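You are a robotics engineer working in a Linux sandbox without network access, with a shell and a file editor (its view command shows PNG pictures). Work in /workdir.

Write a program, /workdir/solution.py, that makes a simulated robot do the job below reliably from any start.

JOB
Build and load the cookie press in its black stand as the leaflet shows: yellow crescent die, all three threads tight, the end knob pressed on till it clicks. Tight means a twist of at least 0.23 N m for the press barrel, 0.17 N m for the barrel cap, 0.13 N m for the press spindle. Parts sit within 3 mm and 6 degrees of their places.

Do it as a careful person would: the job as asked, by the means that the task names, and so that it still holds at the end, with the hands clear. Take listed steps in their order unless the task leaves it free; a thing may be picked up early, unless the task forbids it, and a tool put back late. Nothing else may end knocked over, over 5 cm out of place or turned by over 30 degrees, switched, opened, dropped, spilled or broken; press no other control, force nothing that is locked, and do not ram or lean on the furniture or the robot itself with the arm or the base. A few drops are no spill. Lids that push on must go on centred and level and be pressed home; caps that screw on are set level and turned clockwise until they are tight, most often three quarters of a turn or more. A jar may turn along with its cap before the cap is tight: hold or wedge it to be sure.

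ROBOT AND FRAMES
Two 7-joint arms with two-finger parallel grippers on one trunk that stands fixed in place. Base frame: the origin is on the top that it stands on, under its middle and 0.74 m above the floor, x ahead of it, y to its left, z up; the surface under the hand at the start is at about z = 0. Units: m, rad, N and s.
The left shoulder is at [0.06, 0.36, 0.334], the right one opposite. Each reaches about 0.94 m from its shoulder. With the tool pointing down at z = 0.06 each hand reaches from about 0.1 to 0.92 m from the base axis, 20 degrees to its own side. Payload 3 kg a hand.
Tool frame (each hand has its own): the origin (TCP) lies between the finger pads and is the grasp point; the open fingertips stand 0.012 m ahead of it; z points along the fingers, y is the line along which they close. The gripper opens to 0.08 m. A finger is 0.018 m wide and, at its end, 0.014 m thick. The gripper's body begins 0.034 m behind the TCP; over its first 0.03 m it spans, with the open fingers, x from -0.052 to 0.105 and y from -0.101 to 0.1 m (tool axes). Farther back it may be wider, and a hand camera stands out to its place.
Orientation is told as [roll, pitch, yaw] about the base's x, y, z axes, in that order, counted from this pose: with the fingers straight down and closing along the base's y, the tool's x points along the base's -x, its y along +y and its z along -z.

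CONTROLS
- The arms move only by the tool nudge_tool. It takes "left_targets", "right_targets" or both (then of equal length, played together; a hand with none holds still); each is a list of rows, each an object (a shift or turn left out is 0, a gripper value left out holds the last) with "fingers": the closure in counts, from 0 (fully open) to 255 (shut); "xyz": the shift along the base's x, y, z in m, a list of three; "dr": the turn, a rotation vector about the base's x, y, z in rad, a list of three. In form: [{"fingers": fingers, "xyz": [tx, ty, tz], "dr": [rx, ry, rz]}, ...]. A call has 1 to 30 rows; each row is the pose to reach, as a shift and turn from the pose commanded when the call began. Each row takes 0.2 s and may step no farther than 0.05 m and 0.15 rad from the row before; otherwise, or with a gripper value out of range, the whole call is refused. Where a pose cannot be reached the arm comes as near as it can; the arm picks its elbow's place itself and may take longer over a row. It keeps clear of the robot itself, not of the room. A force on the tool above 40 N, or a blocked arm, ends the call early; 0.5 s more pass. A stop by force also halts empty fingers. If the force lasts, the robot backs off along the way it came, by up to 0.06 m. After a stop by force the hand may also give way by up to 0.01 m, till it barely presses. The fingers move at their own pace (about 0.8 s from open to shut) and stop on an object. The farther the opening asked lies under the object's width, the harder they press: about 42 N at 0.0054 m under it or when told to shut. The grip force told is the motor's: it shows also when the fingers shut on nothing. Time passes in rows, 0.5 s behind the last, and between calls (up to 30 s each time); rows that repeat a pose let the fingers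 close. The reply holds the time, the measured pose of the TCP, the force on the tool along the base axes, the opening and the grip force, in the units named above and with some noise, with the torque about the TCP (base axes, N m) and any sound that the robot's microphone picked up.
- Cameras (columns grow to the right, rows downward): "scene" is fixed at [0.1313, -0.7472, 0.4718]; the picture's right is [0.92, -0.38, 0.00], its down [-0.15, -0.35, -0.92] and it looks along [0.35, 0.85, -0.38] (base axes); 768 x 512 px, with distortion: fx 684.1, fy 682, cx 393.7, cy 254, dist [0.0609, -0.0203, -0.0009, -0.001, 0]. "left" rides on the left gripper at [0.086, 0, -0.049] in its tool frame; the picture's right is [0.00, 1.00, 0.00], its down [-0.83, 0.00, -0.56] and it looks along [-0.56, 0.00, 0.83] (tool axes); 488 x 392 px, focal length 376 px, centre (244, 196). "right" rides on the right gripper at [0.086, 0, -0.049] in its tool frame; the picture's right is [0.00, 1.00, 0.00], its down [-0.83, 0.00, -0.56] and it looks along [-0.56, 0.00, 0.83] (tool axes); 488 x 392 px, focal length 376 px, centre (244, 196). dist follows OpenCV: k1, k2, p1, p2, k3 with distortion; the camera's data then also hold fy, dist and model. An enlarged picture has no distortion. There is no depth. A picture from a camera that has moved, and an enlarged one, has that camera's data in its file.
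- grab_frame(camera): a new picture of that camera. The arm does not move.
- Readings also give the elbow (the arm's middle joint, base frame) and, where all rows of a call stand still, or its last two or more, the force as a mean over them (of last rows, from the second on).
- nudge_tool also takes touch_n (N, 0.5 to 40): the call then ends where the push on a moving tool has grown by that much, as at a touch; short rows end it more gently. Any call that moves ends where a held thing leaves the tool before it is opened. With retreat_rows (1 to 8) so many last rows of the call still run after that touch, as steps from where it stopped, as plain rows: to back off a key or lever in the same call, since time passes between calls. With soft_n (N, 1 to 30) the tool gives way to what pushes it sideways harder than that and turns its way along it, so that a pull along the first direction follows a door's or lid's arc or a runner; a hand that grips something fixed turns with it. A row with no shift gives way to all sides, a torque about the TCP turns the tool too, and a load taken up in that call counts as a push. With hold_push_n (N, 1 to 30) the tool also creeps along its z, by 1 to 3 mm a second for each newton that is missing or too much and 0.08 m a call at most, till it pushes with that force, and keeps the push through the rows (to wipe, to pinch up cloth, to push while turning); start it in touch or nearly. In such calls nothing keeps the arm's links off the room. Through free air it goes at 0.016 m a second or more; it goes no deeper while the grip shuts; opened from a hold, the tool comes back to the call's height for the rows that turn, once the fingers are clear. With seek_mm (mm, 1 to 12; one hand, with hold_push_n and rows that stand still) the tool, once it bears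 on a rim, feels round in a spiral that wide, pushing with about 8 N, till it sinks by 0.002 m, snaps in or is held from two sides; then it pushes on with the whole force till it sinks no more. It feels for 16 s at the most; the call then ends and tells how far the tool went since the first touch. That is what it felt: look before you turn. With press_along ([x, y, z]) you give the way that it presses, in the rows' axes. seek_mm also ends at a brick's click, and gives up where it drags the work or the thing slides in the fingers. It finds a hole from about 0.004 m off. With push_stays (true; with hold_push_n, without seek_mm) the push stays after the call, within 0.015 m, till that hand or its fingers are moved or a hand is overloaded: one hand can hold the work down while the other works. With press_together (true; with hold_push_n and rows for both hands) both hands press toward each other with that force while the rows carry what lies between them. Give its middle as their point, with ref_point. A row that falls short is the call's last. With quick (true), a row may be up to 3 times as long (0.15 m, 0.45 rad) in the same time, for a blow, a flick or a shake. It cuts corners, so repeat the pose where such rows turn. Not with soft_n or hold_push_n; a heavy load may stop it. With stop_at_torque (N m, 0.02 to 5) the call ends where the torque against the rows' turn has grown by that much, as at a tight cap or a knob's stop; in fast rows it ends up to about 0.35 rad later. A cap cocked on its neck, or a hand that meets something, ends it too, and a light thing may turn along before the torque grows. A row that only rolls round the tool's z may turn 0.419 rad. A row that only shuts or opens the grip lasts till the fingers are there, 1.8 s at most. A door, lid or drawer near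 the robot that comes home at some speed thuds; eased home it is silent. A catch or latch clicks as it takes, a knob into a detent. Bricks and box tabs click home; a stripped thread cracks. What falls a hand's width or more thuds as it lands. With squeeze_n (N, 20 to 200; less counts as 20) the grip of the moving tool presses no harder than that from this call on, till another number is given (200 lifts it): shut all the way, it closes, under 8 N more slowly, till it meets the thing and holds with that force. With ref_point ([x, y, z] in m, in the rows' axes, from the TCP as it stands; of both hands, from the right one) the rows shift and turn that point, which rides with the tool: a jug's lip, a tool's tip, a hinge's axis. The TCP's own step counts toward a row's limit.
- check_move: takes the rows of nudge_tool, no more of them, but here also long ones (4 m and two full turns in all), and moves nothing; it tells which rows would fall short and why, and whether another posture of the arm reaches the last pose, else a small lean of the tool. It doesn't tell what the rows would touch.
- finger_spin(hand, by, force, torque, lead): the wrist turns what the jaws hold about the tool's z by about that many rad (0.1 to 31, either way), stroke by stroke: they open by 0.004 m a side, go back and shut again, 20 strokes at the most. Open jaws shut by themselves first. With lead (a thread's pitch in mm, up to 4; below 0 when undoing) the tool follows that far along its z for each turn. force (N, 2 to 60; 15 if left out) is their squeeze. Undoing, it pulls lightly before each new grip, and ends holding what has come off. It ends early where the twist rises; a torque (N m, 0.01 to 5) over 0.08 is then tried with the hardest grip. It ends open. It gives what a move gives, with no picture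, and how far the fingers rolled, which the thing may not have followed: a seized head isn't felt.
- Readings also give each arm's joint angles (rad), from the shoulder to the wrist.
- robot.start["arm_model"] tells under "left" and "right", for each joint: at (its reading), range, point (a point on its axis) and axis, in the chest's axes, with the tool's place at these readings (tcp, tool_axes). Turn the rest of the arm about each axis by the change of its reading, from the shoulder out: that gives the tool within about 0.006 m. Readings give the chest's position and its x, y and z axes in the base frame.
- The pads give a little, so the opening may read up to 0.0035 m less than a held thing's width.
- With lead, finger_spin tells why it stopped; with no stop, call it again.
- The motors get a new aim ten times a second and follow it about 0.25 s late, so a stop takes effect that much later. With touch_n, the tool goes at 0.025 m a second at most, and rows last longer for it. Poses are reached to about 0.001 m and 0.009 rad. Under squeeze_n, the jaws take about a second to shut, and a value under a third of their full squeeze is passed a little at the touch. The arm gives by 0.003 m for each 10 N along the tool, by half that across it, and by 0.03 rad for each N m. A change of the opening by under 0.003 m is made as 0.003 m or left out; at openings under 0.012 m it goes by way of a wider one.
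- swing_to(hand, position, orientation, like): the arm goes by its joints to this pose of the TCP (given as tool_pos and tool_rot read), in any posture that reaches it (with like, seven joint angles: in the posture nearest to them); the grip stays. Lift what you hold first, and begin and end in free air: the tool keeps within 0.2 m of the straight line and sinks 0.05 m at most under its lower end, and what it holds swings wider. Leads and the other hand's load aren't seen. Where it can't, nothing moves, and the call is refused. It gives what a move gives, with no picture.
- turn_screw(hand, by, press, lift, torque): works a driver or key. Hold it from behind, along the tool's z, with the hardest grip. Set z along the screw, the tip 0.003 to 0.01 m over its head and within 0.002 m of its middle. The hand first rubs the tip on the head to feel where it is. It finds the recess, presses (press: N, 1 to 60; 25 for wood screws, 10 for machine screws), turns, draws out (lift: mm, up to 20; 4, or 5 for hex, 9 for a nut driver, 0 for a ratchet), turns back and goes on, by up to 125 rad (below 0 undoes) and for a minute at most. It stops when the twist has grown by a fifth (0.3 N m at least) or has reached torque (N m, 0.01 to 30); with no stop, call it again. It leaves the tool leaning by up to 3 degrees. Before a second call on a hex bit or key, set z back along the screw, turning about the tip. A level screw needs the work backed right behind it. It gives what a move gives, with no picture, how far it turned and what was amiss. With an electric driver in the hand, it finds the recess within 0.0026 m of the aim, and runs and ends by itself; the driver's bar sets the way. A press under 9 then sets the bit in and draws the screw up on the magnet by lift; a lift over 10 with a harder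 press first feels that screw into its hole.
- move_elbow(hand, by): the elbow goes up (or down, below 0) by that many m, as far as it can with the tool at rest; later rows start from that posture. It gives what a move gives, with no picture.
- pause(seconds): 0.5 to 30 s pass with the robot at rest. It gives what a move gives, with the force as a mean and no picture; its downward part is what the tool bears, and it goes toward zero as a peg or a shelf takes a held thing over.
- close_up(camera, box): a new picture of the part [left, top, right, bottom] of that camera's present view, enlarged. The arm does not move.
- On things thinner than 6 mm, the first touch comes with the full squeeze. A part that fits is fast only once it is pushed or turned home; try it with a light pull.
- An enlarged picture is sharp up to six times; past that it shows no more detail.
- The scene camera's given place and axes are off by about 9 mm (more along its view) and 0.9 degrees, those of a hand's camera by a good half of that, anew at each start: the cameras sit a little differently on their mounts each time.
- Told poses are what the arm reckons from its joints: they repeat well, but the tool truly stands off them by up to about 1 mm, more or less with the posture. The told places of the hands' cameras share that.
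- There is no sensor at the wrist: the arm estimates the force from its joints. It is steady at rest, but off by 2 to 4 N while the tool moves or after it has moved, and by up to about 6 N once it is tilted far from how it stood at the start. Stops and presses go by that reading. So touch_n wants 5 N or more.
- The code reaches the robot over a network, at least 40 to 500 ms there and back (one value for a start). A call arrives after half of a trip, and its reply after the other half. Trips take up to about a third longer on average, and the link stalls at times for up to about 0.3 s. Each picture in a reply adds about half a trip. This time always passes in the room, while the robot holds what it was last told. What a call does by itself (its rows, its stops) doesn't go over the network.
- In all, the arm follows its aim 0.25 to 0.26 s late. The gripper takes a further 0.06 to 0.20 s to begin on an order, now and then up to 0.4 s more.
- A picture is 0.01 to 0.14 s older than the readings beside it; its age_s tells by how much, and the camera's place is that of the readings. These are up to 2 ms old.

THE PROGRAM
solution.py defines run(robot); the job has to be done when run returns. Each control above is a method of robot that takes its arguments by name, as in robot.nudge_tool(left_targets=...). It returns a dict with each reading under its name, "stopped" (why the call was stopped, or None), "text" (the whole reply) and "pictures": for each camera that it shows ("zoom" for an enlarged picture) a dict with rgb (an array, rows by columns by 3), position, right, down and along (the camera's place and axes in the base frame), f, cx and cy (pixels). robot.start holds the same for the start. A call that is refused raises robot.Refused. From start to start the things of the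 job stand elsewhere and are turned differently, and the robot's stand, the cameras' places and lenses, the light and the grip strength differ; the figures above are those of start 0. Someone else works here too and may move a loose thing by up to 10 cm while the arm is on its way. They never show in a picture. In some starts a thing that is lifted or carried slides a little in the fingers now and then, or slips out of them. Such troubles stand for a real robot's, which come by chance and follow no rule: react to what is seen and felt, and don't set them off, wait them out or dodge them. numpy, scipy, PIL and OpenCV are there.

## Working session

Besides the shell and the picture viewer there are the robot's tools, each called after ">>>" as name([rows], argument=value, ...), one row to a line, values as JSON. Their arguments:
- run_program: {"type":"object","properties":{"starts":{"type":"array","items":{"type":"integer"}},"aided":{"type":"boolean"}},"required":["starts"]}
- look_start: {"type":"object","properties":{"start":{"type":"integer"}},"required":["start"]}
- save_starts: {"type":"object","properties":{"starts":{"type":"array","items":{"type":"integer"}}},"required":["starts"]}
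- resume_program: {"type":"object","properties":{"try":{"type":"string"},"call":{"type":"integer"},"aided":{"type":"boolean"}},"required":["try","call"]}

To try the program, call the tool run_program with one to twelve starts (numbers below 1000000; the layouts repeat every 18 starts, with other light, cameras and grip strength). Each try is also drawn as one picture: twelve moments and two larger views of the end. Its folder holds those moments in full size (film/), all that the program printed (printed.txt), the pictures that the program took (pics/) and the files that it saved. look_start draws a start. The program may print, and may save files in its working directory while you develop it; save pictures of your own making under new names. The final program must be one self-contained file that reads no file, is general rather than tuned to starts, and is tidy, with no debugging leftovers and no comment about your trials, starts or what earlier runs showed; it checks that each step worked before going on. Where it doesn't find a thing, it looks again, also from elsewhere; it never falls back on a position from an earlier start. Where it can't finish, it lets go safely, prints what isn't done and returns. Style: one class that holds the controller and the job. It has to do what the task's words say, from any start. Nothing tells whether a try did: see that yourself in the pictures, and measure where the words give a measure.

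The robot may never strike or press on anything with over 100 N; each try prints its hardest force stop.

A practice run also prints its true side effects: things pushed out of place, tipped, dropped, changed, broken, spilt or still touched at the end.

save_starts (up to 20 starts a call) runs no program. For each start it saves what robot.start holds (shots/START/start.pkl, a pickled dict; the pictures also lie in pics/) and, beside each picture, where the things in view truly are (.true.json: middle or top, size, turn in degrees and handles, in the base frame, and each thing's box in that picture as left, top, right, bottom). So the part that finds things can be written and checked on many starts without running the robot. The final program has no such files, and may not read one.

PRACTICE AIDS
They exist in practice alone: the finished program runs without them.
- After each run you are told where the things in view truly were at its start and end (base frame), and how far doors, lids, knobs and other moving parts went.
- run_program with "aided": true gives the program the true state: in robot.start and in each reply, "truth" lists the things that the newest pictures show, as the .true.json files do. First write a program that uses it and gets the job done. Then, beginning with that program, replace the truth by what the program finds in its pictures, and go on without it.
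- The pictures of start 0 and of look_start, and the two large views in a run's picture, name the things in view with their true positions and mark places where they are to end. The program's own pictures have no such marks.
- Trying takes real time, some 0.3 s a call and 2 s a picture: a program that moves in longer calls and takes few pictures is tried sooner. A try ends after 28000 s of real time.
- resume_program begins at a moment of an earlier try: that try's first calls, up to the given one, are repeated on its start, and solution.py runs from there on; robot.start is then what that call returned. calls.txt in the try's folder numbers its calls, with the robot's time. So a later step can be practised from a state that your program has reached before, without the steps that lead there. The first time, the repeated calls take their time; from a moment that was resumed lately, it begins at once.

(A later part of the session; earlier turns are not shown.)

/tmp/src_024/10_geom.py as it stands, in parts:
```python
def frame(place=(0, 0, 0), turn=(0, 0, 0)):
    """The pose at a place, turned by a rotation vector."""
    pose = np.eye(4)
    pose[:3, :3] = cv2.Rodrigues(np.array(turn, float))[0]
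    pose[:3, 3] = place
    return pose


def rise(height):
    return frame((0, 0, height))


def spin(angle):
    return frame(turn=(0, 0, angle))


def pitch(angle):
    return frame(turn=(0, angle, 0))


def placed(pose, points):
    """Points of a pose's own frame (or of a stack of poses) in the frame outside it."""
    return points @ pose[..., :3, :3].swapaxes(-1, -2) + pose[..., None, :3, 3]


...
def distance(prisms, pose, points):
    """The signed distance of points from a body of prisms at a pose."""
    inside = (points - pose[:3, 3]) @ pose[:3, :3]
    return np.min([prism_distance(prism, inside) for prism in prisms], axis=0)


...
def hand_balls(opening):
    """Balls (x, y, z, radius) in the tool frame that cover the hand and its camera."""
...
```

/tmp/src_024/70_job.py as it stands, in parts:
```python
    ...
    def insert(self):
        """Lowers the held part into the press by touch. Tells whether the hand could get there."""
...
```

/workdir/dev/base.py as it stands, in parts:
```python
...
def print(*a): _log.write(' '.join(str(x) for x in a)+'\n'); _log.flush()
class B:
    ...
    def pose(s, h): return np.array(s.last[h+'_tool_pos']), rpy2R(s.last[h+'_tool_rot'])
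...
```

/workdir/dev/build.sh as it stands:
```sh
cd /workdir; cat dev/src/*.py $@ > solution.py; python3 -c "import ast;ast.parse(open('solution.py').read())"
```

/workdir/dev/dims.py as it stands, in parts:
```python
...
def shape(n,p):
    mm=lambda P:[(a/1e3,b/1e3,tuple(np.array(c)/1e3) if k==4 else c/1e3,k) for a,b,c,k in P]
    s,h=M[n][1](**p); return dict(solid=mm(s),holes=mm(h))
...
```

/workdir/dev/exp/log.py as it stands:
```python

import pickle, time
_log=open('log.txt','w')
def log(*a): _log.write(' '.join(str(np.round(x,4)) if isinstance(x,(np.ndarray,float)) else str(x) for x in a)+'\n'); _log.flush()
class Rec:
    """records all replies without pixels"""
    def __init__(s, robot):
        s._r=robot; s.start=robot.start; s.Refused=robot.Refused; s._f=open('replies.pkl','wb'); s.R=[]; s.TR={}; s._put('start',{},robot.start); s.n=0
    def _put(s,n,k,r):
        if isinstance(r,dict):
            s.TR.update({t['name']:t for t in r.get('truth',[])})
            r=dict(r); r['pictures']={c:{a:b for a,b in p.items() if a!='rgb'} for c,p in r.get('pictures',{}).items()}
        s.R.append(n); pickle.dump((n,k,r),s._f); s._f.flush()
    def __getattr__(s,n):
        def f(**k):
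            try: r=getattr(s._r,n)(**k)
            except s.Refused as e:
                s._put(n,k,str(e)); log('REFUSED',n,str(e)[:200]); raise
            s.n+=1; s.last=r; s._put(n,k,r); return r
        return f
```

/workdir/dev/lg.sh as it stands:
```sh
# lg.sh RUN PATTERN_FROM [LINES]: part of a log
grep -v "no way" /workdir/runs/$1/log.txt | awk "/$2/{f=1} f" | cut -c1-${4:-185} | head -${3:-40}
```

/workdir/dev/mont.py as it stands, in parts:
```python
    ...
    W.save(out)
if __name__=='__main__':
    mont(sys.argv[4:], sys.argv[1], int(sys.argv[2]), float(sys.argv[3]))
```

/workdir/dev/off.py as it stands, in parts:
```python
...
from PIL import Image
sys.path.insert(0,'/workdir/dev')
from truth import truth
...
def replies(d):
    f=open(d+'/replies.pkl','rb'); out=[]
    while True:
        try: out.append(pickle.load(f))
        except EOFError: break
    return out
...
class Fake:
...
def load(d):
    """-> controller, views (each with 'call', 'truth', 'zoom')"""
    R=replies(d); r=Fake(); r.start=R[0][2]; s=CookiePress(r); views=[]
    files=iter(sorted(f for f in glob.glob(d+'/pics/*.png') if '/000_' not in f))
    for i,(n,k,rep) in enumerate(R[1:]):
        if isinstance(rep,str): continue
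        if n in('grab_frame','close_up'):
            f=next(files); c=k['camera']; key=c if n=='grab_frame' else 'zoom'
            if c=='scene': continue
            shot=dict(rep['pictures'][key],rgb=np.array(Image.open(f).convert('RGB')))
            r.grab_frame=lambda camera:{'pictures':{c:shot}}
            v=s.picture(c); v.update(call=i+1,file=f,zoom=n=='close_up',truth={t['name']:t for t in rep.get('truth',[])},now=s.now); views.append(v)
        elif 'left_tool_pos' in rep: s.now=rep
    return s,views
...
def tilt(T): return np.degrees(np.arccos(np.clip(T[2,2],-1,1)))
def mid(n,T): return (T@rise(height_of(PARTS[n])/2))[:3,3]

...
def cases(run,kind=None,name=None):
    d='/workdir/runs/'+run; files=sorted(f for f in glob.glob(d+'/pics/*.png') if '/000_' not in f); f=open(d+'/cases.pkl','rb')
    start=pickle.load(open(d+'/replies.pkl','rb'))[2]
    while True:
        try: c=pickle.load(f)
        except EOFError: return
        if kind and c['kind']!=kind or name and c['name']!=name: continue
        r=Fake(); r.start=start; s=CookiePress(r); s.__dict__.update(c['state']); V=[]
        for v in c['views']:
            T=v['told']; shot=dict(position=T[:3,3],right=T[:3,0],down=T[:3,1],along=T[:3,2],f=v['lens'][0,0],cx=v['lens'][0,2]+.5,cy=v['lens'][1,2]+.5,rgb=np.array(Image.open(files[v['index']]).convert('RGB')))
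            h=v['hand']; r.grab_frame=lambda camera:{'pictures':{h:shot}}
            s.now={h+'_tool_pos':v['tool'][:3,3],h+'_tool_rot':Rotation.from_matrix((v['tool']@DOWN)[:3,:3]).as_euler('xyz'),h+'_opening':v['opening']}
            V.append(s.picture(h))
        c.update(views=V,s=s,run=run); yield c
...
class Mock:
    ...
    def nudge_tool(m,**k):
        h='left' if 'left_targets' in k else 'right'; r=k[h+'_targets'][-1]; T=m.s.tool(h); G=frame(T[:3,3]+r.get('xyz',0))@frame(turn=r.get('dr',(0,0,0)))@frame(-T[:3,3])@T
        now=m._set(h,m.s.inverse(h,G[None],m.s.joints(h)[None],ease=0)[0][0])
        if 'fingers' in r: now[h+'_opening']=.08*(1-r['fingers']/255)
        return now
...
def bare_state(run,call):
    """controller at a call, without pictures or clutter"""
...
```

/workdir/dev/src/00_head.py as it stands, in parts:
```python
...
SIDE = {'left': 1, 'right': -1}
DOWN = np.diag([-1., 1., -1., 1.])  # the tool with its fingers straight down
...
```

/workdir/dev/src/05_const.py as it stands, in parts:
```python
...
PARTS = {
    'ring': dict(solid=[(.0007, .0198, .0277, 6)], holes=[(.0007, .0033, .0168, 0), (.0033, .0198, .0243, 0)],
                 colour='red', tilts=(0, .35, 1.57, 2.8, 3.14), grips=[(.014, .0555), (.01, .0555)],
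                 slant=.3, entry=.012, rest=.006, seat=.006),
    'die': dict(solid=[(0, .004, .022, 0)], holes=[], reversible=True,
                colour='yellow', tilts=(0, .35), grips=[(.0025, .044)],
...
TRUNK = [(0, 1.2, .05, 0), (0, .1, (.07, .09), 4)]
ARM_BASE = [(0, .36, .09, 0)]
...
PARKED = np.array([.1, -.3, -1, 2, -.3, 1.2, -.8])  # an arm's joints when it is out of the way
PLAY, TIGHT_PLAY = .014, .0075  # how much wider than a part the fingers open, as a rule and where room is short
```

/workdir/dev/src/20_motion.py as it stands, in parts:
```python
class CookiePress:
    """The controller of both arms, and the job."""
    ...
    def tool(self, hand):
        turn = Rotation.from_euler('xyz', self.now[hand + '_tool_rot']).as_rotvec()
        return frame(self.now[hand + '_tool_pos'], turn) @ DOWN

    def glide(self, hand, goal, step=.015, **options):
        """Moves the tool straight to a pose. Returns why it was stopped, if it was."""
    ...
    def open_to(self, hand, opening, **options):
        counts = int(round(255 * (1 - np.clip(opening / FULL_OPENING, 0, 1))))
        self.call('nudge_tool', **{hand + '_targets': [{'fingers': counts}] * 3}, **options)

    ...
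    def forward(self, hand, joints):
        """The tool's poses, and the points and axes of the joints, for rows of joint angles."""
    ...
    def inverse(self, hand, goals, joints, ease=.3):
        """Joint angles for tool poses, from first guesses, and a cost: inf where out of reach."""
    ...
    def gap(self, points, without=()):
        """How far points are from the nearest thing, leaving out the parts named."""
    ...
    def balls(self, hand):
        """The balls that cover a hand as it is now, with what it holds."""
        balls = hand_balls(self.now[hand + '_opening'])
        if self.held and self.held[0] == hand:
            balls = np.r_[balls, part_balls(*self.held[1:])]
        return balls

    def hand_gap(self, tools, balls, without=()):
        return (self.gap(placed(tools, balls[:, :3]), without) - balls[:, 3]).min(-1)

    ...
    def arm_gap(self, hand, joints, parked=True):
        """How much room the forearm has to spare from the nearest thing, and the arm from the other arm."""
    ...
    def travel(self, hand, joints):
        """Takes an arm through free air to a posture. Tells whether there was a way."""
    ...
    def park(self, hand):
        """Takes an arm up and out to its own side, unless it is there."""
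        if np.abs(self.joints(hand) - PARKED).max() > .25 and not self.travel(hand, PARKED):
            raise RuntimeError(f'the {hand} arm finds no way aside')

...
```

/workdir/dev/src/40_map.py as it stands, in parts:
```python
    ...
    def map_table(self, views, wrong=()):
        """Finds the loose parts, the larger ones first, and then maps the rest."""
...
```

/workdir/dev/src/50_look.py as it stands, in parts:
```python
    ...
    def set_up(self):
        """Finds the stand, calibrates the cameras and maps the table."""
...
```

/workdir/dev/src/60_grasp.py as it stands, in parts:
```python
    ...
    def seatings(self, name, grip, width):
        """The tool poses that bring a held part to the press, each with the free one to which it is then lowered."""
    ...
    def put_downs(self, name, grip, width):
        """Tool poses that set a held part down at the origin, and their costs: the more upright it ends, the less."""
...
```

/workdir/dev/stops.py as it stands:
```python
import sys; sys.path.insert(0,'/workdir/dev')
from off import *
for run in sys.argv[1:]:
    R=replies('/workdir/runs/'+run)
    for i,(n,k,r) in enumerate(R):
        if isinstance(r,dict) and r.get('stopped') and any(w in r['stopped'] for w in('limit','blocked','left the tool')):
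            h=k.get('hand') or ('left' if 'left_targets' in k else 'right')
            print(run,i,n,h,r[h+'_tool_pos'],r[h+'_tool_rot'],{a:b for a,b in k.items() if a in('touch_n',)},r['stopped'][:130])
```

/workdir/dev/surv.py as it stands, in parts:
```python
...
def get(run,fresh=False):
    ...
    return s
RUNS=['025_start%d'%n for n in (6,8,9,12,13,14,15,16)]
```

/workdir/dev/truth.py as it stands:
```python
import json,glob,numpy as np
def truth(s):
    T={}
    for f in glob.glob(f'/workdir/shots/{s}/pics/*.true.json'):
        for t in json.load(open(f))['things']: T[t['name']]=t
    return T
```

```bash
cd /workdir && python3 - <<'E'
import sys; sys.path.insert(0,'/workdir/dev')
from off import *
def txt(r): return ' / '.join(l for l in r['text'].split('\n') if not any(l.strip().startswith(w) for w in ('left','right','clock','chest')))[:330]
R=replies('runs/025_start14'); s=bare_state('025_start14',110)
for i in range(104,118):
    n,k,r=R[i]
    if isinstance(r,str): print(i,n,'REF',r[:150],np.round(k['like'],2)); continue
    if 'right_tool_pos' in r: print(i,n,r['right_tool_pos'],r['right_tool_rot'],r['right_joint angles'],txt(r))
print(R[110][2]['left_joint angles'])
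for run in ['025_start%d'%n for n in (6,8,9,12,13,14,15,16)]:
    R=replies('runs/'+run); print(run,'refused',sum(isinstance(r,str) for _,_,r in R),'short',[i for i,(n,k,r) in enumerate(R) if isinstance(r,dict) and 'short' in r.get('text','')][:30])
E
```

```text
104 swing_to [0.2529, 0.2583, 0.1552] [-0.004, -0.199, 2.098] [1.051, 0.476, 0.208, 1.946, 0.096, 0.599, -0.944] 
106 nudge_tool [0.2528, 0.2584, 0.1552] [-0.002, -0.199, 2.094] [1.051, 0.476, 0.208, 1.944, 0.098, 0.6, -0.942] 
107 swing_to [0.3297, -0.3005, 0.3797] [0.002, -0.002, 1.0] [0.157, -0.932, 0.045, 2.717, 0.038, 1.356, -0.824] 
108 swing_to [0.437, -0.0228, 0.2762] [0.342, 0.164, -3.065] [0.365, 0.01, 0.478, 2.201, -0.408, 1.096, -2.128] 
109 swing_to [0.2194, 0.3157, 0.1279] [-0.004, 0.173, -1.082] [0.522, 0.96, 0.963, 1.679, -0.853, 0.85, -3.426] 
110 swing_to [0.2196, 0.3156, 0.0871] [-0.003, 0.173, -1.084] [0.557, 1.019, 0.908, 1.663, -0.897, 0.798, -3.412] 
111 nudge_tool [0.2183, 0.3167, 0.0771] [0.005, 0.174, -1.072] [0.569, 1.033, 0.892, 1.658, -0.915, 0.778, -3.41] 
113 nudge_tool [0.2182, 0.3178, 0.0725] [0.005, 0.174, -1.073] [0.576, 1.042, 0.885, 1.651, -0.92, 0.773, -3.409] 
114 nudge_tool [0.2181, 0.3177, 0.0726] [0.005, 0.174, -1.073] [0.574, 1.042, 0.885, 1.653, -0.92, 0.773, -3.409] 
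115 nudge_tool [0.2181, 0.3177, 0.0726] [0.005, 0.174, -1.073] [0.574, 1.042, 0.885, 1.653, -0.92, 0.773, -3.409] 
116 nudge_tool [0.223, 0.3083, 0.132] [0.007, 0.176, -1.073] [0.496, 0.937, 0.97, 1.714, -0.855, 0.836, -3.433] 
117 swing_to [0.33, -0.0002, 0.3807] [0.0, 0.002, 1.001] [0.567, -0.347, 0.325, 2.293, 0.117, 1.183, -0.173] 
[0.068, -0.288, -0.974, 2.002, -0.283, 1.197, -0.815]
025_start6 refused 0 short []
025_start8 refused 0 short []
025_start9 refused 0 short []
025_start12 refused 0 short []
025_start13 refused 0 short []
025_start14 refused 0 short [113, 114, 115, 148, 149, 150, 164, 165, 166, 187, 188, 189, 203, 204, 205, 222, 235, 236, 237, 251, 255, 277, 278, 279, 292, 293, 294, 307, 308, 309]
025_start15 refused 8 short [513, 532, 548, 552, 566, 607, 608, 609, 620, 621, 641, 655, 657, 675, 737, 757, 771]
025_start16 refused 0 short [153]
```

```bash
cd /workdir && python3 - <<'E'
import sys; sys.path.insert(0,'/workdir/dev')
from off import *
import re
def why(r): return [l for l in r['text'].split('\n') if 'short' in l][0][:420]
R=replies('runs/025_start14')
for i in (113,148,222,251): print(i,why(R[i][2]),R[i][2]['right_joint angles'])
R=replies('runs/025_start15')
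for i in (513,532,607,641,737): print(i,why(R[i][2]),R[i][2]['left_joint angles'],R[i][2]['left_tool_pos'],R[i][2]['right_joint angles'])
for i,(n,k,r) in enumerate(R):
    if isinstance(r,str): print(i,n,k.get('hand'),np.round(k['like'],2),r[:100])
E
bash dev/lg.sh 025_start15 "study handle" 28
```

```text
113 right hand out of reach, approached as far as the arm can: row 1 (row 1: the arm would meet the robot's body; short by 0.008 m and 0.0 rad) [0.576, 1.042, 0.885, 1.651, -0.92, 0.773, -3.409]
148 right hand out of reach, approached as far as the arm can: row 1 (row 1: the arm would meet the robot's body; short by 0.008 m and 0.0 rad) [0.576, 1.038, 0.883, 1.653, -0.916, 0.771, -3.409]
222 right hand out of reach, approached as far as the arm can: row 1 (row 1: the arm would meet the robot's body; short by 0.004 m and 0.0 rad) [0.59, 1.091, 0.876, 1.62, -0.946, 0.771, -3.435]
251 right hand out of reach, approached as far as the arm can: row 2 (row 2: the arm would meet the robot's body; short by 0.003 m and 0.0 rad) [0.588, 1.091, 0.88, 1.618, -0.942, 0.778, -3.435]
513 left hand out of reach, approached as far as the arm can: row 1 (row 1: the arm would meet the robot's body; short by 0.003 m and 0.0 rad) [0.553, 0.831, 0.71, 1.991, -1.864, 0.45, -1.644] [0.2216, -0.2461, 0.05] [0.073, -0.288, -0.976, 2.002, -0.286, 1.194, -0.81]
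532 left hand out of reach, approached as far as the arm can: row 2 (row 2: the arm would meet the robot's body; short by 0.006 m and 0.0 rad) [0.527, 0.871, 0.738, 1.981, -1.885, 0.473, 1.484] [0.2223, -0.2476, 0.043] [0.072, -0.286, -0.976, 2.002, -0.286, 1.194, -0.81]
607 left hand out of reach, approached as far as the arm can: row 2 (row 2: the arm would meet the robot's body; short by 0.005 m and 0.0 rad) [0.553, 0.862, 0.721, 1.981, -2.372, 0.49, -1.19] [0.2227, -0.2546, 0.0458] [0.063, -0.283, -0.97, 2.002, -0.279, 1.194, -0.812]
641 right hand out of reach, approached as far as the arm can: row 2 (row 2: the arm would meet the robot's body; short by 0.006 m and 0.0 rad) [0.047, -0.284, -0.956, 2.007, -0.278, 1.192, -0.817] [0.3421, 0.8169, 0.4337] [-0.038, 0.321, -0.192, 2.871, 1.03, 1.021, -0.131]
737 right hand out of reach, approached as far as the arm can: row 5 (row 5: the arm would meet the robot's body; short by 0.005 m and 0.0 rad) [0.065, -0.281, -0.972, 1.998, -0.278, 1.197, -0.813] [0.3436, 0.8177, 0.4342] [-0.049, 0.349, -0.148, 2.866, 0.923, 0.955, -0.175]
505 swing_to left [ 0.65  0.68  0.62  2.04 -1.27  0.42 -2.08] it found no way there; nothing moved
506 swing_to left [ 0.65  0.68  0.62  2.05 -1.29  0.42 -2.07] it found no way there; nothing moved
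522 swing_to left [ 0.74  0.64  0.53  2.05 -1.21  0.37  1.04] it found no way there; nothing moved
523 swing_to left [ 0.73  0.65  0.54  2.05 -1.23  0.37  1.05] it found no way there; nothing moved
524 swing_to left [ 0.73  0.66  0.54  2.05 -1.24  0.38  1.06] it found no way there; nothing moved
541 swing_to left [ 0.66  0.67  0.61  2.04 -1.27  0.42 -2.08] it found no way there; nothing moved
542 swing_to left [ 0.66  0.68  0.62  2.05 -1.29  0.42 -2.06] it found no way there; nothing moved
543 swing_to left [ 0.66  0.68  0.62  2.04 -1.3   0.42 -2.06] it found no way there; nothing moved
 504 1171 study handle mid [ 0.2301 -0.261   0.0153] t10.3 y112.7 true [0.23, -0.261, 0.015] t10 y113.0 share 0.63 (4s)
 508 1179 approach left tool [0.2284 -0.2587 0.0257 t30.6 y-70.1] grip [-7.4 0.0 15.8 | 36.8 -0.0 0.0] direct False 
   !!! Trying again: the left hand did not get to its place: it fell short
 520 1199 study handle mid [ 0.23   -0.2608  0.0151] t10.3 y112.8 true [0.23, -0.261, 0.015] t10 y113.0 share 0.61 (3s)
 526 1212 approach left tool [0.2283 -0.2585 0.0255 t30.6 y109.9] grip [7.4 0.0 15.8 | -36.8 0.0 180.0] direct False 
   !!! Trying again: the fingers did not get round the handle
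 539 1233 study handle mid [ 0.23   -0.2608  0.0154] t10.4 y112.7 true [0.23, -0.261, 0.015] t10 y113.0 share 0.60 (3s)
 545 1243 approach left tool [0.2283 -0.2585 0.0258 t30.7 y-70.4] grip [-7.4 0.0 15.8 | 36.8 0.0 0.0] direct False 
   !!! Trying again: the fingers did not get round the handle
 559 1263 study handle mid [ 0.2298 -0.2609  0.0148] t10.2 y112.7 true [0.23, -0.261, 0.015] t10 y113.0 share 0.62 (4s)
 567 1285 shove done 
 596 1322 map_table 12 views; missing []; leaflets ['[0.4200 0.1840 0.0000 t0.0 y0.0]', '[0.4880 0.7720 0.0000 t0.0 y0.0]'] (7s)
 602 1342 study handle mid [ 0.2344 -0.2783  0.0127] t7.3 y112.6 true [0.235, -0.278, 0.013] t7 y112.0 share 0.63 (3s)
 604 1352 approach left tool [0.2316 -0.2730 0.0241 t43.3 y-70.3] grip [-8.8 -0.0 16.9 | 43.9 0.0 -0.0] direct False 
   !!! Trying again: the left hand did not get to its place: it fell short
 616 1371 study handle mid [ 0.2343 -0.2782  0.0129] t7.4 y112.6 true [0.235, -0.278, 0.013] t7 y112.0 share 0.61 (3s)
 617 1379 approach left tool [0.2315 -0.2729 0.0243 t43.2 y-70.3] grip [-8.8 0.0 16.9 | 43.9 0.0 0.0] direct False 
   !!! Trying again: the left hand did not get to its place: it fell short
 629 1398 study handle mid [ 0.2344 -0.2784  0.013 ] t7.3 y112.6 true [0.235, -0.278, 0.013] t7 y112.0 share 0.60 (4s)
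 634 1415 approach right tool [0.2372 -0.2864 0.0227 t56.9 y116.1] grip [-8.8 0.0 16.9 | 43.9 -0.0 -180.0] direct False 
   !!! Trying again: the fingers did not get round the handle
 651 1442 study handle mid [ 0.2345 -0.2784  0.0129] t7.4 y112.6 true [0.235, -0.278, 0.013] t7 y112.0 share 0.62 (4s)
 652 1450 approach left tool [0.2318 -0.2731 0.0243 t43.2 y-70.3] grip [-8.8 0.0 16.9 | 43.9 -0.0 -0.0] direct False 
   !!! Trying again: the left hand did not get to its place: it fell short
 664 1470 study handle mid [ 0.2344 -0.2784  0.013 ] t7.3 y112.6 true [0.235, -0.278, 0.013] t7 y112.0 share 0.60 (4s)
 668 1485 approach right tool [0.2372 -0.2864 0.0226 t56.8 y116.3] grip [-8.8 0.0 16.9 | 43.9 0.0 180.0] direct False 
   !!! Trying again: the fingers did not get round the handle
 685 1513 study handle mid [ 0.2345 -0.2783  0.0125] t7.4 y112.6 true [0.235, -0.278, 0.013] t7 y112.0 share 0.61 (4s)
```

```bash
cd /workdir && cat > /tmp/r2.py <<'E'
import sys; sys.path.insert(0,'/workdir/dev')
from surv import *
run,name=sys.argv[1:3]
s=get(run); s.map_table(s.S); shape=PARTS[name]; pose=s.where[name]; site,width=shape['grips'][0]
print(mid(name,pose),tilt(pose))
for slant in (-50,-40,-30,-20,-10,0,10,20,30,40,50):
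    yaws=np.arange(24)*np.pi/12
    tools=np.array([pose@spin(y) for y in yaws])@rise(site)@pitch(np.radians(slant))@DOWN@rise(-.007); balls=hand_balls(width+TIGHT_PLAY)
    own=(distance(shape['solid'],pose,placed(tools[0],balls[:,:3]))-balls[:,3]).min()
    gaps=np.min([s.gap(placed(tools@rise(-b),balls[:,:3]),[name]) for b in (0,.012,.03,.06)],axis=0)-balls[:,3]
    k=gaps.min(1).argmax(); grip=np.linalg.inv(tools[0])@pose
    print(slant,'own %.4f'%own,'free',(gaps.min(1)>0).sum(),'best %.4f'%gaps[k].min(),'ball',balls[gaps[k].argmin()],'downs',len(s.put_downs(name,grip,width)),'overs',len(s.seatings(name,grip,width)))
E
python3 /tmp/r2.py 025_start9 die
```

```text
[0.2005 0.3198 0.0179] 3.8501475130957403
-50 own 0.0041 free 0 best -0.0374 ball [ 0.085  0.    -0.067  0.029] downs 6 overs 0
-40 own 0.0042 free 0 best -0.0228 ball [ 0.     0.039 -0.064  0.03 ] downs 5 overs 0
-30 own 0.0043 free 0 best -0.0130 ball [-0.014  -0.0713 -0.042   0.011 ] downs 4 overs 0
-20 own 0.0044 free 0 best -0.0133 ball [ 0.014  -0.0475 -0.042   0.011 ] downs 4 overs 12
-10 own 0.0045 free 0 best -0.0088 ball [ 0.014 -0.095 -0.042  0.011] downs 4 overs 12
0 own 0.0045 free 0 best -0.0045 ball [ 0.014 -0.095 -0.042  0.011] downs 6 overs 12
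10 own 0.0045 free 0 best -0.0078 ball [ 0.085  0.    -0.067  0.029] downs 5 overs 12
20 own 0.0044 free 0 best -0.0132 ball [-0.014  -0.0475 -0.042   0.011 ] downs 5 overs 12
30 own 0.0043 free 0 best -0.0193 ball [-0.014   0.0475 -0.042   0.011 ] downs 3 overs 0
40 own 0.0042 free 0 best -0.0215 ball [-0.04   0.    -0.064  0.025] downs 3 overs 0
50 own 0.0041 free 0 best -0.0278 ball [ 0.     0.    -0.064  0.03 ] downs 4 overs 0
```

```bash
cd /workdir
cat > dev/exp/probe.py <<'E'

def run(robot):
    s=CookiePress(Rec(robot)); s.set_up(); rng=np.random.default_rng(int(abs(s.tool('left')[1,3])*1e5))
    global PARKED
    full=list(s.fixtures); bare=[f for f in full if f[0] is not ARM_BASE and f[0] is not TRUNK]
    parks=[np.array([.1,-.3,-1,2,-.3,1.2,-.8]),np.array([.7,-.3,-1.6,2,-.3,1.2,-.8])]
    for block in range(8):
        hand=['left','right'][block%2]; other,=set(SIDE)-{hand}; PARKED=parks[block//2%2]
        try: s.park(hand); s.park(other)
        except RuntimeError as e: log('park',e); continue
        s.open_to(hand,.055); n=0
        while n<12:
            own=rng.random()<.3; side=SIDE[hand] if own else SIDE[other]; base=np.array([.06,.36*side,0])
            th=rng.uniform(-1.1,.7)*side; d=np.array([np.cos(th),np.sin(th),0])
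            r=rng.uniform(.2,.3); z=rng.uniform(.025,.06) if side<0 else rng.uniform(.06,.11)
            a=rng.uniform(0,6.28); t=rng.uniform(.5,1.15) if own else rng.uniform(0,.7)
            T=frame(base+r*d+(0,0,z),t*np.array([np.cos(a),np.sin(a),0]))@spin(rng.uniform(0,6.28))@DOWN
            path=np.array([frame(-d*k)@T for k in np.arange(0,.161,.02)]); balls=s.balls(hand)
            s.fixtures=bare; free=s.hand_gap(path,balls).min(); s.fixtures=full
            if free<.006 or s.hand_gap(T,balls)<.012: continue
            seed=np.array([[.8 if not own else th*-side,.3,rng.uniform(-1.2,1.2),2,0,1,rng.uniform(-3,1.5)]])
            q,c=s.inverse(hand,T[None],seed,ease=rng.choice([.05,.3]))
            if not np.isfinite(c[0]) or s.arm_gap(hand,q)[0]<.015: continue
            qq=q; ok=True
            for P in path[1:5 if not own else 3]:
                qq,c=s.inverse(hand,P[None],qq,ease=0); ok&=np.isfinite(c[0])
            if not ok: continue
            try:
                if not s.travel(hand,q[0]): continue
                n+=1; st=s.glide(hand,path[-1],step=.012)
                log('PROBE',hand,own,len(s.robot.R)-1,st,[l for l in s.now['text'].split('\n') if 'short' in l][:1])
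                s.glide(hand,T,step=.025)
            except RuntimeError as e: log('trouble',e)
E
bash dev/build.sh dev/exp/log.py dev/exp/probe.py
```

```text
(no output)
```

>>> run_program(starts=[13,14], aided=true)

```text
start 13: the program ran to its end; ended at 1074 s after 475 calls; force stops 0; side effects: none; picture: runs/026_start13/film.png
truly, at the start (base frame, m): nose ring middle [0.387, 0.268, 0.015], turned -154.0 degrees; crescent die middle [0.233, 0.342, 0.018], turned -84.0 degrees; dough log middle [0.415, 0.361, 0.017], turned 94.0 degrees; press piston middle [0.247, -0.028, 0.028], turned -19.0 degrees; cross handle middle [0.31, -0.107, 0.015], turned -7.0 degrees; press barrel middle [0.296, 0.463, 0.033], turned -166.0 degrees; barrel cap middle [0.352, 0.064, 0.022], turned -61.0 degrees; press spindle middle [0.36, -0.16, 0.063], turned -90.0 degrees; end knob middle [0.369, -0.215, 0.009], turned 92.0 degrees; cookie press leaflet middle [0.589, 0.16, 0.133], turned -81.0 degrees; spindle board middle [0.32, -0.075, 0.019], turned -90.0 degrees; thumb nut middle [0.46, 0.52, 0.008], turned -90.0 degrees; upper bearing block middle [0.393, 0.555, 0.019], turned -90.0 degrees; dough chute middle [0.47, 0.63, 0.017], turned -90.0 degrees; upper bearing block middle [0.393, 0.625, 0.019], turned -90.0 degrees; middle bearing block middle [0.325, 0.555, 0.021], turned -90.0 degrees
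truly, at the end (base frame, m): nose ring middle [0.387, 0.268, 0.015], turned -154.0 degrees; crescent die middle [0.233, 0.342, 0.018], turned -84.0 degrees; dough log middle [0.415, 0.361, 0.017], turned 94.0 degrees; press piston middle [0.247, -0.028, 0.028], turned -19.0 degrees; cross handle middle [0.31, -0.107, 0.015], turned -7.0 degrees; press barrel middle [0.296, 0.463, 0.033], turned -166.0 degrees; barrel cap middle [0.352, 0.064, 0.022], turned -61.0 degrees; press spindle middle [0.36, -0.16, 0.063], turned -90.0 degrees; end knob middle [0.369, -0.215, 0.009], turned 92.0 degrees; die board middle [0.278, 0.347, 0.008], turned -84.0 degrees; flower die middle [0.242, 0.258, 0.018], turned -84.0 degrees; star die middle [0.224, 0.427, 0.018], turned -84.0 degrees; thumb nut middle [0.46, 0.52, 0.008], turned -90.0 degrees; middle bearing block middle [0.325, 0.555, 0.021], turned -90.0 degrees; cookie press leaflet middle [0.589, 0.16, 0.133], turned -81.0 degrees; upper bearing block middle [0.393, 0.555, 0.019], turned -90.0 degrees

start 14: the program ran to its end; ended at 1030 s after 473 calls; force stops 0; side effects: none; picture: runs/026_start14/film.png
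truly, at the start (base frame, m): nose ring middle [0.322, 0.207, 0.018], turned -86.0 degrees; crescent die middle [0.214, 0.326, 0.018], turned -89.0 degrees; dough log middle [0.315, 0.341, 0.034], turned -166.0 degrees; press piston middle [0.366, -0.105, 0.025], turned 170.0 degrees; cross handle middle [0.251, -0.134, 0.015], turned 87.0 degrees; press barrel middle [0.344, 0.47, 0.025], turned 63.0 degrees; barrel cap middle [0.367, 0.038, 0.02], turned -77.0 degrees; press spindle middle [0.31, -0.16, 0.063], turned -90.0 degrees; end knob middle [0.283, -0.211, 0.012], turned 169.0 degrees; cookie press leaflet middle [0.562, 0.148, 0.133], turned -91.0 degrees; thumb nut middle [0.41, 0.52, 0.008], turned -90.0 degrees; upper bearing block middle [0.343, 0.555, 0.019], turned -90.0 degrees; dough chute middle [0.42, 0.63, 0.017], turned -90.0 degrees; die board middle [0.259, 0.327, 0.008], turned -89.0 degrees; upper bearing block middle [0.343, 0.625, 0.019], turned -90.0 degrees; middle bearing block middle [0.275, 0.555, 0.021], turned -90.0 degrees
truly, at the end (base frame, m): nose ring middle [0.322, 0.207, 0.018], turned -86.0 degrees; crescent die middle [0.214, 0.326, 0.018], turned -89.0 degrees; dough log middle [0.315, 0.341, 0.034], turned -166.0 degrees; press piston middle [0.366, -0.105, 0.025], turned 170.0 degrees; cross handle middle [0.251, -0.134, 0.015], turned 87.0 degrees; press barrel middle [0.344, 0.47, 0.025], turned 63.0 degrees; barrel cap middle [0.367, 0.038, 0.02], turned -77.0 degrees; die board middle [0.259, 0.327, 0.008], turned -89.0 degrees; star die middle [0.214, 0.411, 0.018], turned -89.0 degrees; flower die middle [0.215, 0.241, 0.018], turned -89.0 degrees; middle bearing block middle [0.275, 0.555, 0.021],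 turned -90.0 degrees; lower bearing block middle [0.207, 0.555, 0.009], turned -90.0 degrees; cookie press leaflet middle [0.562, 0.148, 0.133], turned -91.0 degrees; upper bearing block middle [0.343, 0.625, 0.019], turned -90.0 degrees; middle bearing block middle [0.275, 0.625, 0.021], turned -90.0 degrees; dough chute middle [0.42, 0.63, 0.017], turned -90.0 degrees
```

```bash
cd /workdir && cat > dev/probes.py <<'E'
import sys,re; sys.path.insert(0,'/workdir/dev')
from off import *
def data():
    """(controller, hand, q, q_other, stalled, opening) for all readings after moves"""
    out=[]
    for run in glob.glob('/workdir/runs/026_*')+['/workdir/runs/025_start14','/workdir/runs/025_start15']:
        R=replies(run); r=Fake(); r.start=R[0][2]; s=CookiePress(r)
        for i,(n,k,rep) in enumerate(R):
            if n not in('nudge_tool','swing_to') or isinstance(rep,str): continue
            h=k.get('hand') or ('left' if 'left_targets' in k else 'right'); o,=set(SIDE)-{h}
            last=re.findall(r'\(row \d+: ([^;]*);[^)]*\)',rep['text']); why=last[-1] if last else ''
            out.append((s,h,np.array(rep[h+'_joint angles']),np.array(rep[o+'_joint angles']),why,rep[h+'_opening'],run[-11:],i))
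    return out
if __name__=='__main__':
    import collections
    D=data(); print(collections.Counter(d[4] for d in D))
    for s,h,q,qo,why,op,run,i in D:
        if 'body' in why or 'meet' in why:
            o,=set(SIDE)-{h}; T,p,a=s.forward(h,q[None]); _,po,ao=s.forward(o,qo[None]); T,p,a,po,ao=T[0],p[0],a[0],po[0],ao[0]
            own=np.hypot(*(T[:2,3]-p[0,:2]))<.3; b=p if own else po; ba=a if own else ao
            rad=lambda x:np.hypot(*(x-b[0])[...,:2].T)
            seg=b[1]+np.linspace(-.07,.07,9)[:,None]*ba[1]
            sh=lambda x:np.linalg.norm(np.atleast_2d(x)[:,None]-seg,axis=-1).min()
            fore=p[3]+np.linspace(0,1,12)[:,None]*(p[4]-p[3])
            P=lambda *x:placed(T,np.array(x))
            print(h[0],'own' if own else '   ','q1 %.1f'%qo[0],'sh: fore %.3f bulge %.3f l7 %.3f | rad: wrist %.3f bulge %.3f l7 %.3f %.3f palm %.3f cam %.3f tip %.3f'%(sh(fore),sh(p[4]+.08*a[5]),sh(P((0,0,-.22))),
                rad(p[4]),rad(p[4]+.08*a[5]),*rad(P((0,0,-.22),(0,0,-.13))),rad(P((0,.08,-.07),(0,-.08,-.07))).min(),rad(P((.085,0,-.067)))[0],rad(T[:3,3])),'z %.2f'%T[2,3],why[18:])
E
python3 dev/probes.py | awk '!s[substr($0,1,60)]++' | sort | awk 'NR%2==0 || /Counter/' | head -64
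```

```text
Counter({'': 1484, "the arm would meet the robot's body": 191, 'the arm would meet the other arm': 43, 'joint 4 at its end (1 is at the shoulder)': 10})
l     q1 0.1 sh: fore 0.167 bulge 0.217 l7 0.128 | rad: wrist 0.210 bulge 0.249 l7 0.133 0.166 palm 0.166 cam 0.262 tip 0.214 z 0.05  the other arm
l     q1 0.1 sh: fore 0.172 bulge 0.244 l7 0.166 | rad: wrist 0.188 bulge 0.258 l7 0.156 0.173 palm 0.129 cam 0.244 tip 0.198 z 0.06  the other arm
l     q1 0.1 sh: fore 0.184 bulge 0.268 l7 0.199 | rad: wrist 0.191 bulge 0.269 l7 0.189 0.193 palm 0.169 cam 0.129 tip 0.197 z 0.05  the robot's body
l     q1 0.1 sh: fore 0.185 bulge 0.262 l7 0.194 | rad: wrist 0.193 bulge 0.268 l7 0.176 0.178 palm 0.142 cam 0.125 tip 0.180 z 0.03  the robot's body
l     q1 0.1 sh: fore 0.193 bulge 0.271 l7 0.205 | rad: wrist 0.208 bulge 0.284 l7 0.194 0.197 palm 0.128 cam 0.244 tip 0.200 z 0.03  the robot's body
l     q1 0.1 sh: fore 0.194 bulge 0.270 l7 0.192 | rad: wrist 0.229 bulge 0.298 l7 0.190 0.191 palm 0.130 cam 0.172 tip 0.207 z 0.05  the robot's body
l     q1 0.1 sh: fore 0.199 bulge 0.215 l7 0.126 | rad: wrist 0.244 bulge 0.250 l7 0.156 0.179 palm 0.151 cam 0.259 tip 0.219 z 0.06  the other arm
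l     q1 0.1 sh: fore 0.200 bulge 0.268 l7 0.171 | rad: wrist 0.219 bulge 0.281 l7 0.170 0.164 palm 0.127 cam 0.233 tip 0.156 z 0.05  the robot's body
l     q1 0.1 sh: fore 0.201 bulge 0.273 l7 0.196 | rad: wrist 0.224 bulge 0.294 l7 0.191 0.202 palm 0.131 cam 0.223 tip 0.219 z 0.05  the robot's body
l     q1 0.1 sh: fore 0.204 bulge 0.280 l7 0.202 | rad: wrist 0.220 bulge 0.295 l7 0.201 0.198 palm 0.127 cam 0.183 tip 0.197 z 0.03  the robot's body
l     q1 0.1 sh: fore 0.207 bulge 0.255 l7 0.138 | rad: wrist 0.247 bulge 0.284 l7 0.168 0.162 palm 0.127 cam 0.231 tip 0.152 z 0.05  the robot's body
l     q1 0.1 sh: fore 0.209 bulge 0.283 l7 0.197 | rad: wrist 0.233 bulge 0.305 l7 0.207 0.201 palm 0.127 cam 0.183 tip 0.195 z 0.05  the robot's body
l     q1 0.1 sh: fore 0.209 bulge 0.294 l7 0.254 | rad: wrist 0.220 bulge 0.296 l7 0.243 0.217 palm 0.135 cam 0.245 tip 0.179 z 0.05  the robot's body
l     q1 0.1 sh: fore 0.210 bulge 0.292 l7 0.215 | rad: wrist 0.214 bulge 0.291 l7 0.204 0.198 palm 0.126 cam 0.176 tip 0.189 z 0.05  the robot's body
l     q1 0.1 sh: fore 0.212 bulge 0.287 l7 0.205 | rad: wrist 0.223 bulge 0.294 l7 0.193 0.193 palm 0.130 cam 0.247 tip 0.193 z 0.04  the robot's body
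l     q1 0.1 sh: fore 0.215 bulge 0.290 l7 0.286 | rad: wrist 0.230 bulge 0.294 l7 0.271 0.217 palm 0.148 cam 0.142 tip 0.139 z 0.05  the robot's body
l     q1 0.1 sh: fore 0.216 bulge 0.298 l7 0.228 | rad: wrist 0.220 bulge 0.297 l7 0.212 0.203 palm 0.128 cam 0.243 tip 0.191 z 0.03  the robot's body
l     q1 0.1 sh: fore 0.218 bulge 0.309 l7 0.270 | rad: wrist 0.231 bulge 0.307 l7 0.260 0.224 palm 0.197 cam 0.125 tip 0.174 z 0.05  the robot's body
l     q1 0.1 sh: fore 0.228 bulge 0.314 l7 0.256 | rad: wrist 0.235 bulge 0.314 l7 0.235 0.216 palm 0.130 cam 0.233 tip 0.200 z 0.04  the robot's body
l     q1 0.1 sh: fore 0.231 bulge 0.294 l7 0.193 | rad: wrist 0.240 bulge 0.296 l7 0.178 0.179 palm 0.135 cam 0.134 tip 0.180 z 0.02  the robot's body
l     q1 0.1 sh: fore 0.235 bulge 0.293 l7 0.181 | rad: wrist 0.272 bulge 0.322 l7 0.204 0.204 palm 0.131 cam 0.193 tip 0.204 z 0.04  the robot's body
l     q1 0.1 sh: fore 0.236 bulge 0.314 l7 0.233 | rad: wrist 0.259 bulge 0.331 l7 0.234 0.217 palm 0.134 cam 0.244 tip 0.195 z 0.06  the robot's body
l     q1 0.1 sh: fore 0.245 bulge 0.317 l7 0.215 | rad: wrist 0.292 bulge 0.354 l7 0.248 0.225 palm 0.132 cam 0.228 tip 0.192 z 0.06  the robot's body
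l     q1 0.1 sh: fore 0.270 bulge 0.351 l7 0.287 | rad: wrist 0.272 bulge 0.344 l7 0.272 0.232 palm 0.135 cam 0.207 tip 0.175 z 0.05  the robot's body
l     q1 0.1 sh: fore 0.280 bulge 0.221 l7 0.238 | rad: wrist 0.306 bulge 0.253 l7 0.262 0.224 palm 0.137 cam 0.187 tip 0.194 z 0.05  the robot's body
l     q1 0.1 sh: fore 0.281 bulge 0.223 l7 0.239 | rad: wrist 0.306 bulge 0.254 l7 0.262 0.225 palm 0.138 cam 0.188 tip 0.195 z 0.05  the robot's body
l     q1 0.1 sh: fore 0.282 bulge 0.223 l7 0.239 | rad: wrist 0.307 bulge 0.254 l7 0.262 0.225 palm 0.137 cam 0.187 tip 0.194 z 0.04  the robot's body
l     q1 0.1 sh: fore 0.282 bulge 0.259 l7 0.205 | rad: wrist 0.310 bulge 0.286 l7 0.238 0.216 palm 0.135 cam 0.187 tip 0.198 z 0.05  the robot's body
l     q1 0.7 sh: fore 0.187 bulge 0.244 l7 0.130 | rad: wrist 0.173 bulge 0.244 l7 0.144 0.151 palm 0.164 cam 0.240 tip 0.161 z 0.06  the other arm
l     q1 0.7 sh: fore 0.194 bulge 0.244 l7 0.134 | rad: wrist 0.182 bulge 0.249 l7 0.144 0.160 palm 0.127 cam 0.238 tip 0.184 z 0.06  the other arm
l     q1 0.7 sh: fore 0.197 bulge 0.268 l7 0.162 | rad: wrist 0.176 bulge 0.252 l7 0.179 0.164 palm 0.146 cam 0.236 tip 0.148 z 0.06  the robot's body
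l     q1 0.7 sh: fore 0.200 bulge 0.270 l7 0.170 | rad: wrist 0.185 bulge 0.262 l7 0.181 0.167 palm 0.166 cam 0.241 tip 0.148 z 0.04  the robot's body
l     q1 0.7 sh: fore 0.207 bulge 0.284 l7 0.205 | rad: wrist 0.212 bulge 0.290 l7 0.230 0.204 palm 0.131 cam 0.157 tip 0.170 z 0.04  the other arm
l     q1 0.7 sh: fore 0.212 bulge 0.289 l7 0.205 | rad: wrist 0.218 bulge 0.297 l7 0.233 0.210 palm 0.131 cam 0.174 tip 0.180 z 0.05  the robot's body
l     q1 0.7 sh: fore 0.218 bulge 0.294 l7 0.196 | rad: wrist 0.199 bulge 0.275 l7 0.202 0.178 palm 0.151 cam 0.239 tip 0.143 z 0.04  the robot's body
l     q1 0.7 sh: fore 0.222 bulge 0.270 l7 0.155 | rad: wrist 0.207 bulge 0.265 l7 0.148 0.153 palm 0.171 cam 0.240 tip 0.159 z 0.05  the robot's body
l     q1 0.7 sh: fore 0.227 bulge 0.297 l7 0.200 | rad: wrist 0.218 bulge 0.296 l7 0.214 0.208 palm 0.126 cam 0.208 tip 0.202 z 0.04  the robot's body
l     q1 0.7 sh: fore 0.231 bulge 0.286 l7 0.176 | rad: wrist 0.219 bulge 0.288 l7 0.183 0.190 palm 0.126 cam 0.179 tip 0.201 z 0.04  the robot's body
l     q1 0.7 sh: fore 0.233 bulge 0.270 l7 0.170 | rad: wrist 0.221 bulge 0.270 l7 0.155 0.186 palm 0.139 cam 0.248 tip 0.232 z 0.05  the robot's body
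l     q1 0.7 sh: fore 0.236 bulge 0.315 l7 0.234 | rad: wrist 0.218 bulge 0.294 l7 0.245 0.223 palm 0.212 cam 0.126 tip 0.193 z 0.05  the robot's body
l     q1 0.7 sh: fore 0.237 bulge 0.301 l7 0.189 | rad: wrist 0.221 bulge 0.295 l7 0.200 0.199 palm 0.126 cam 0.241 tip 0.199 z 0.05  the robot's body
l     q1 0.7 sh: fore 0.241 bulge 0.309 l7 0.198 | rad: wrist 0.219 bulge 0.290 l7 0.191 0.184 palm 0.131 cam 0.244 tip 0.178 z 0.05  the robot's body
l     q1 0.7 sh: fore 0.243 bulge 0.320 l7 0.276 | rad: wrist 0.251 bulge 0.323 l7 0.261 0.216 palm 0.169 cam 0.127 tip 0.155 z 0.06  the robot's body
l     q1 0.7 sh: fore 0.246 bulge 0.320 l7 0.222 | rad: wrist 0.234 bulge 0.311 l7 0.236 0.214 palm 0.132 cam 0.244 tip 0.183 z 0.04  the robot's body
l     q1 0.7 sh: fore 0.248 bulge 0.247 l7 0.169 | rad: wrist 0.229 bulge 0.249 l7 0.141 0.167 palm 0.154 cam 0.253 tip 0.218 z 0.05  the robot's body
l     q1 0.7 sh: fore 0.250 bulge 0.329 l7 0.248 | rad: wrist 0.224 bulge 0.300 l7 0.247 0.225 palm 0.211 cam 0.129 tip 0.197 z 0.04  the robot's body
l     q1 0.7 sh: fore 0.258 bulge 0.313 l7 0.198 | rad: wrist 0.241 bulge 0.307 l7 0.197 0.196 palm 0.132 cam 0.170 tip 0.195 z 0.03  the robot's body
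l     q1 0.7 sh: fore 0.262 bulge 0.250 l7 0.187 | rad: wrist 0.237 bulge 0.253 l7 0.149 0.180 palm 0.155 cam 0.255 tip 0.238 z 0.04  the robot's body
l     q1 0.7 sh: fore 0.265 bulge 0.344 l7 0.274 | rad: wrist 0.266 bulge 0.337 l7 0.260 0.219 palm 0.137 cam 0.245 tip 0.164 z 0.06  the robot's body
l     q1 0.7 sh: fore 0.317 bulge 0.386 l7 0.273 | rad: wrist 0.302 bulge 0.359 l7 0.252 0.224 palm 0.131 cam 0.217 tip 0.196 z 0.04  the robot's body
l     q1 0.7 sh: fore 0.345 bulge 0.336 l7 0.260 | rad: wrist 0.336 bulge 0.321 l7 0.270 0.228 palm 0.210 cam 0.123 tip 0.167 z 0.06  the robot's body
l own q1 0.7 sh: fore 0.113 bulge 0.102 l7 0.212 | rad: wrist 0.207 bulge 0.162 l7 0.258 0.198 palm 0.144 cam 0.111 tip 0.121 z 0.11  the robot's body
l own q1 0.7 sh: fore 0.198 bulge 0.213 l7 0.312 | rad: wrist 0.236 bulge 0.231 l7 0.301 0.234 palm 0.136 cam 0.204 tip 0.141 z 0.10  the robot's body
r     q1 0.1 sh: fore 0.163 bulge 0.123 l7 0.126 | rad: wrist 0.180 bulge 0.139 l7 0.124 0.156 palm 0.187 cam 0.259 tip 0.207 z 0.11  the other arm
r     q1 0.1 sh: fore 0.181 bulge 0.116 l7 0.154 | rad: wrist 0.202 bulge 0.155 l7 0.153 0.160 palm 0.167 cam 0.248 tip 0.169 z 0.10  the robot's body
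r     q1 0.1 sh: fore 0.183 bulge 0.131 l7 0.242 | rad: wrist 0.201 bulge 0.137 l7 0.238 0.191 palm 0.165 cam 0.090 tip 0.125 z 0.10  the other arm
r     q1 0.1 sh: fore 0.190 bulge 0.121 l7 0.159 | rad: wrist 0.204 bulge 0.155 l7 0.157 0.159 palm 0.137 cam 0.237 tip 0.163 z 0.09  the other arm
r     q1 0.1 sh: fore 0.192 bulge 0.173 l7 0.119 | rad: wrist 0.248 bulge 0.239 l7 0.165 0.168 palm 0.144 cam 0.247 tip 0.173 z 0.10  the other arm
r     q1 0.1 sh: fore 0.193 bulge 0.118 l7 0.188 | rad: wrist 0.219 bulge 0.156 l7 0.189 0.193 palm 0.139 cam 0.255 tip 0.201 z 0.09  the other arm
r     q1 0.1 sh: fore 0.194 bulge 0.128 l7 0.237 | rad: wrist 0.251 bulge 0.186 l7 0.277 0.223 palm 0.137 cam 0.170 tip 0.146 z 0.09  the other arm
r     q1 0.1 sh: fore 0.195 bulge 0.134 l7 0.242 | rad: wrist 0.212 bulge 0.139 l7 0.238 0.198 palm 0.130 cam 0.228 tip 0.141 z 0.09  the robot's body
r     q1 0.1 sh: fore 0.198 bulge 0.119 l7 0.207 | rad: wrist 0.229 bulge 0.158 l7 0.211 0.209 palm 0.129 cam 0.216 tip 0.207 z 0.11  the other arm
r     q1 0.1 sh: fore 0.199 bulge 0.126 l7 0.241 | rad: wrist 0.255 bulge 0.186 l7 0.285 0.242 palm 0.149 cam 0.204 tip 0.180 z 0.08  the other arm
```

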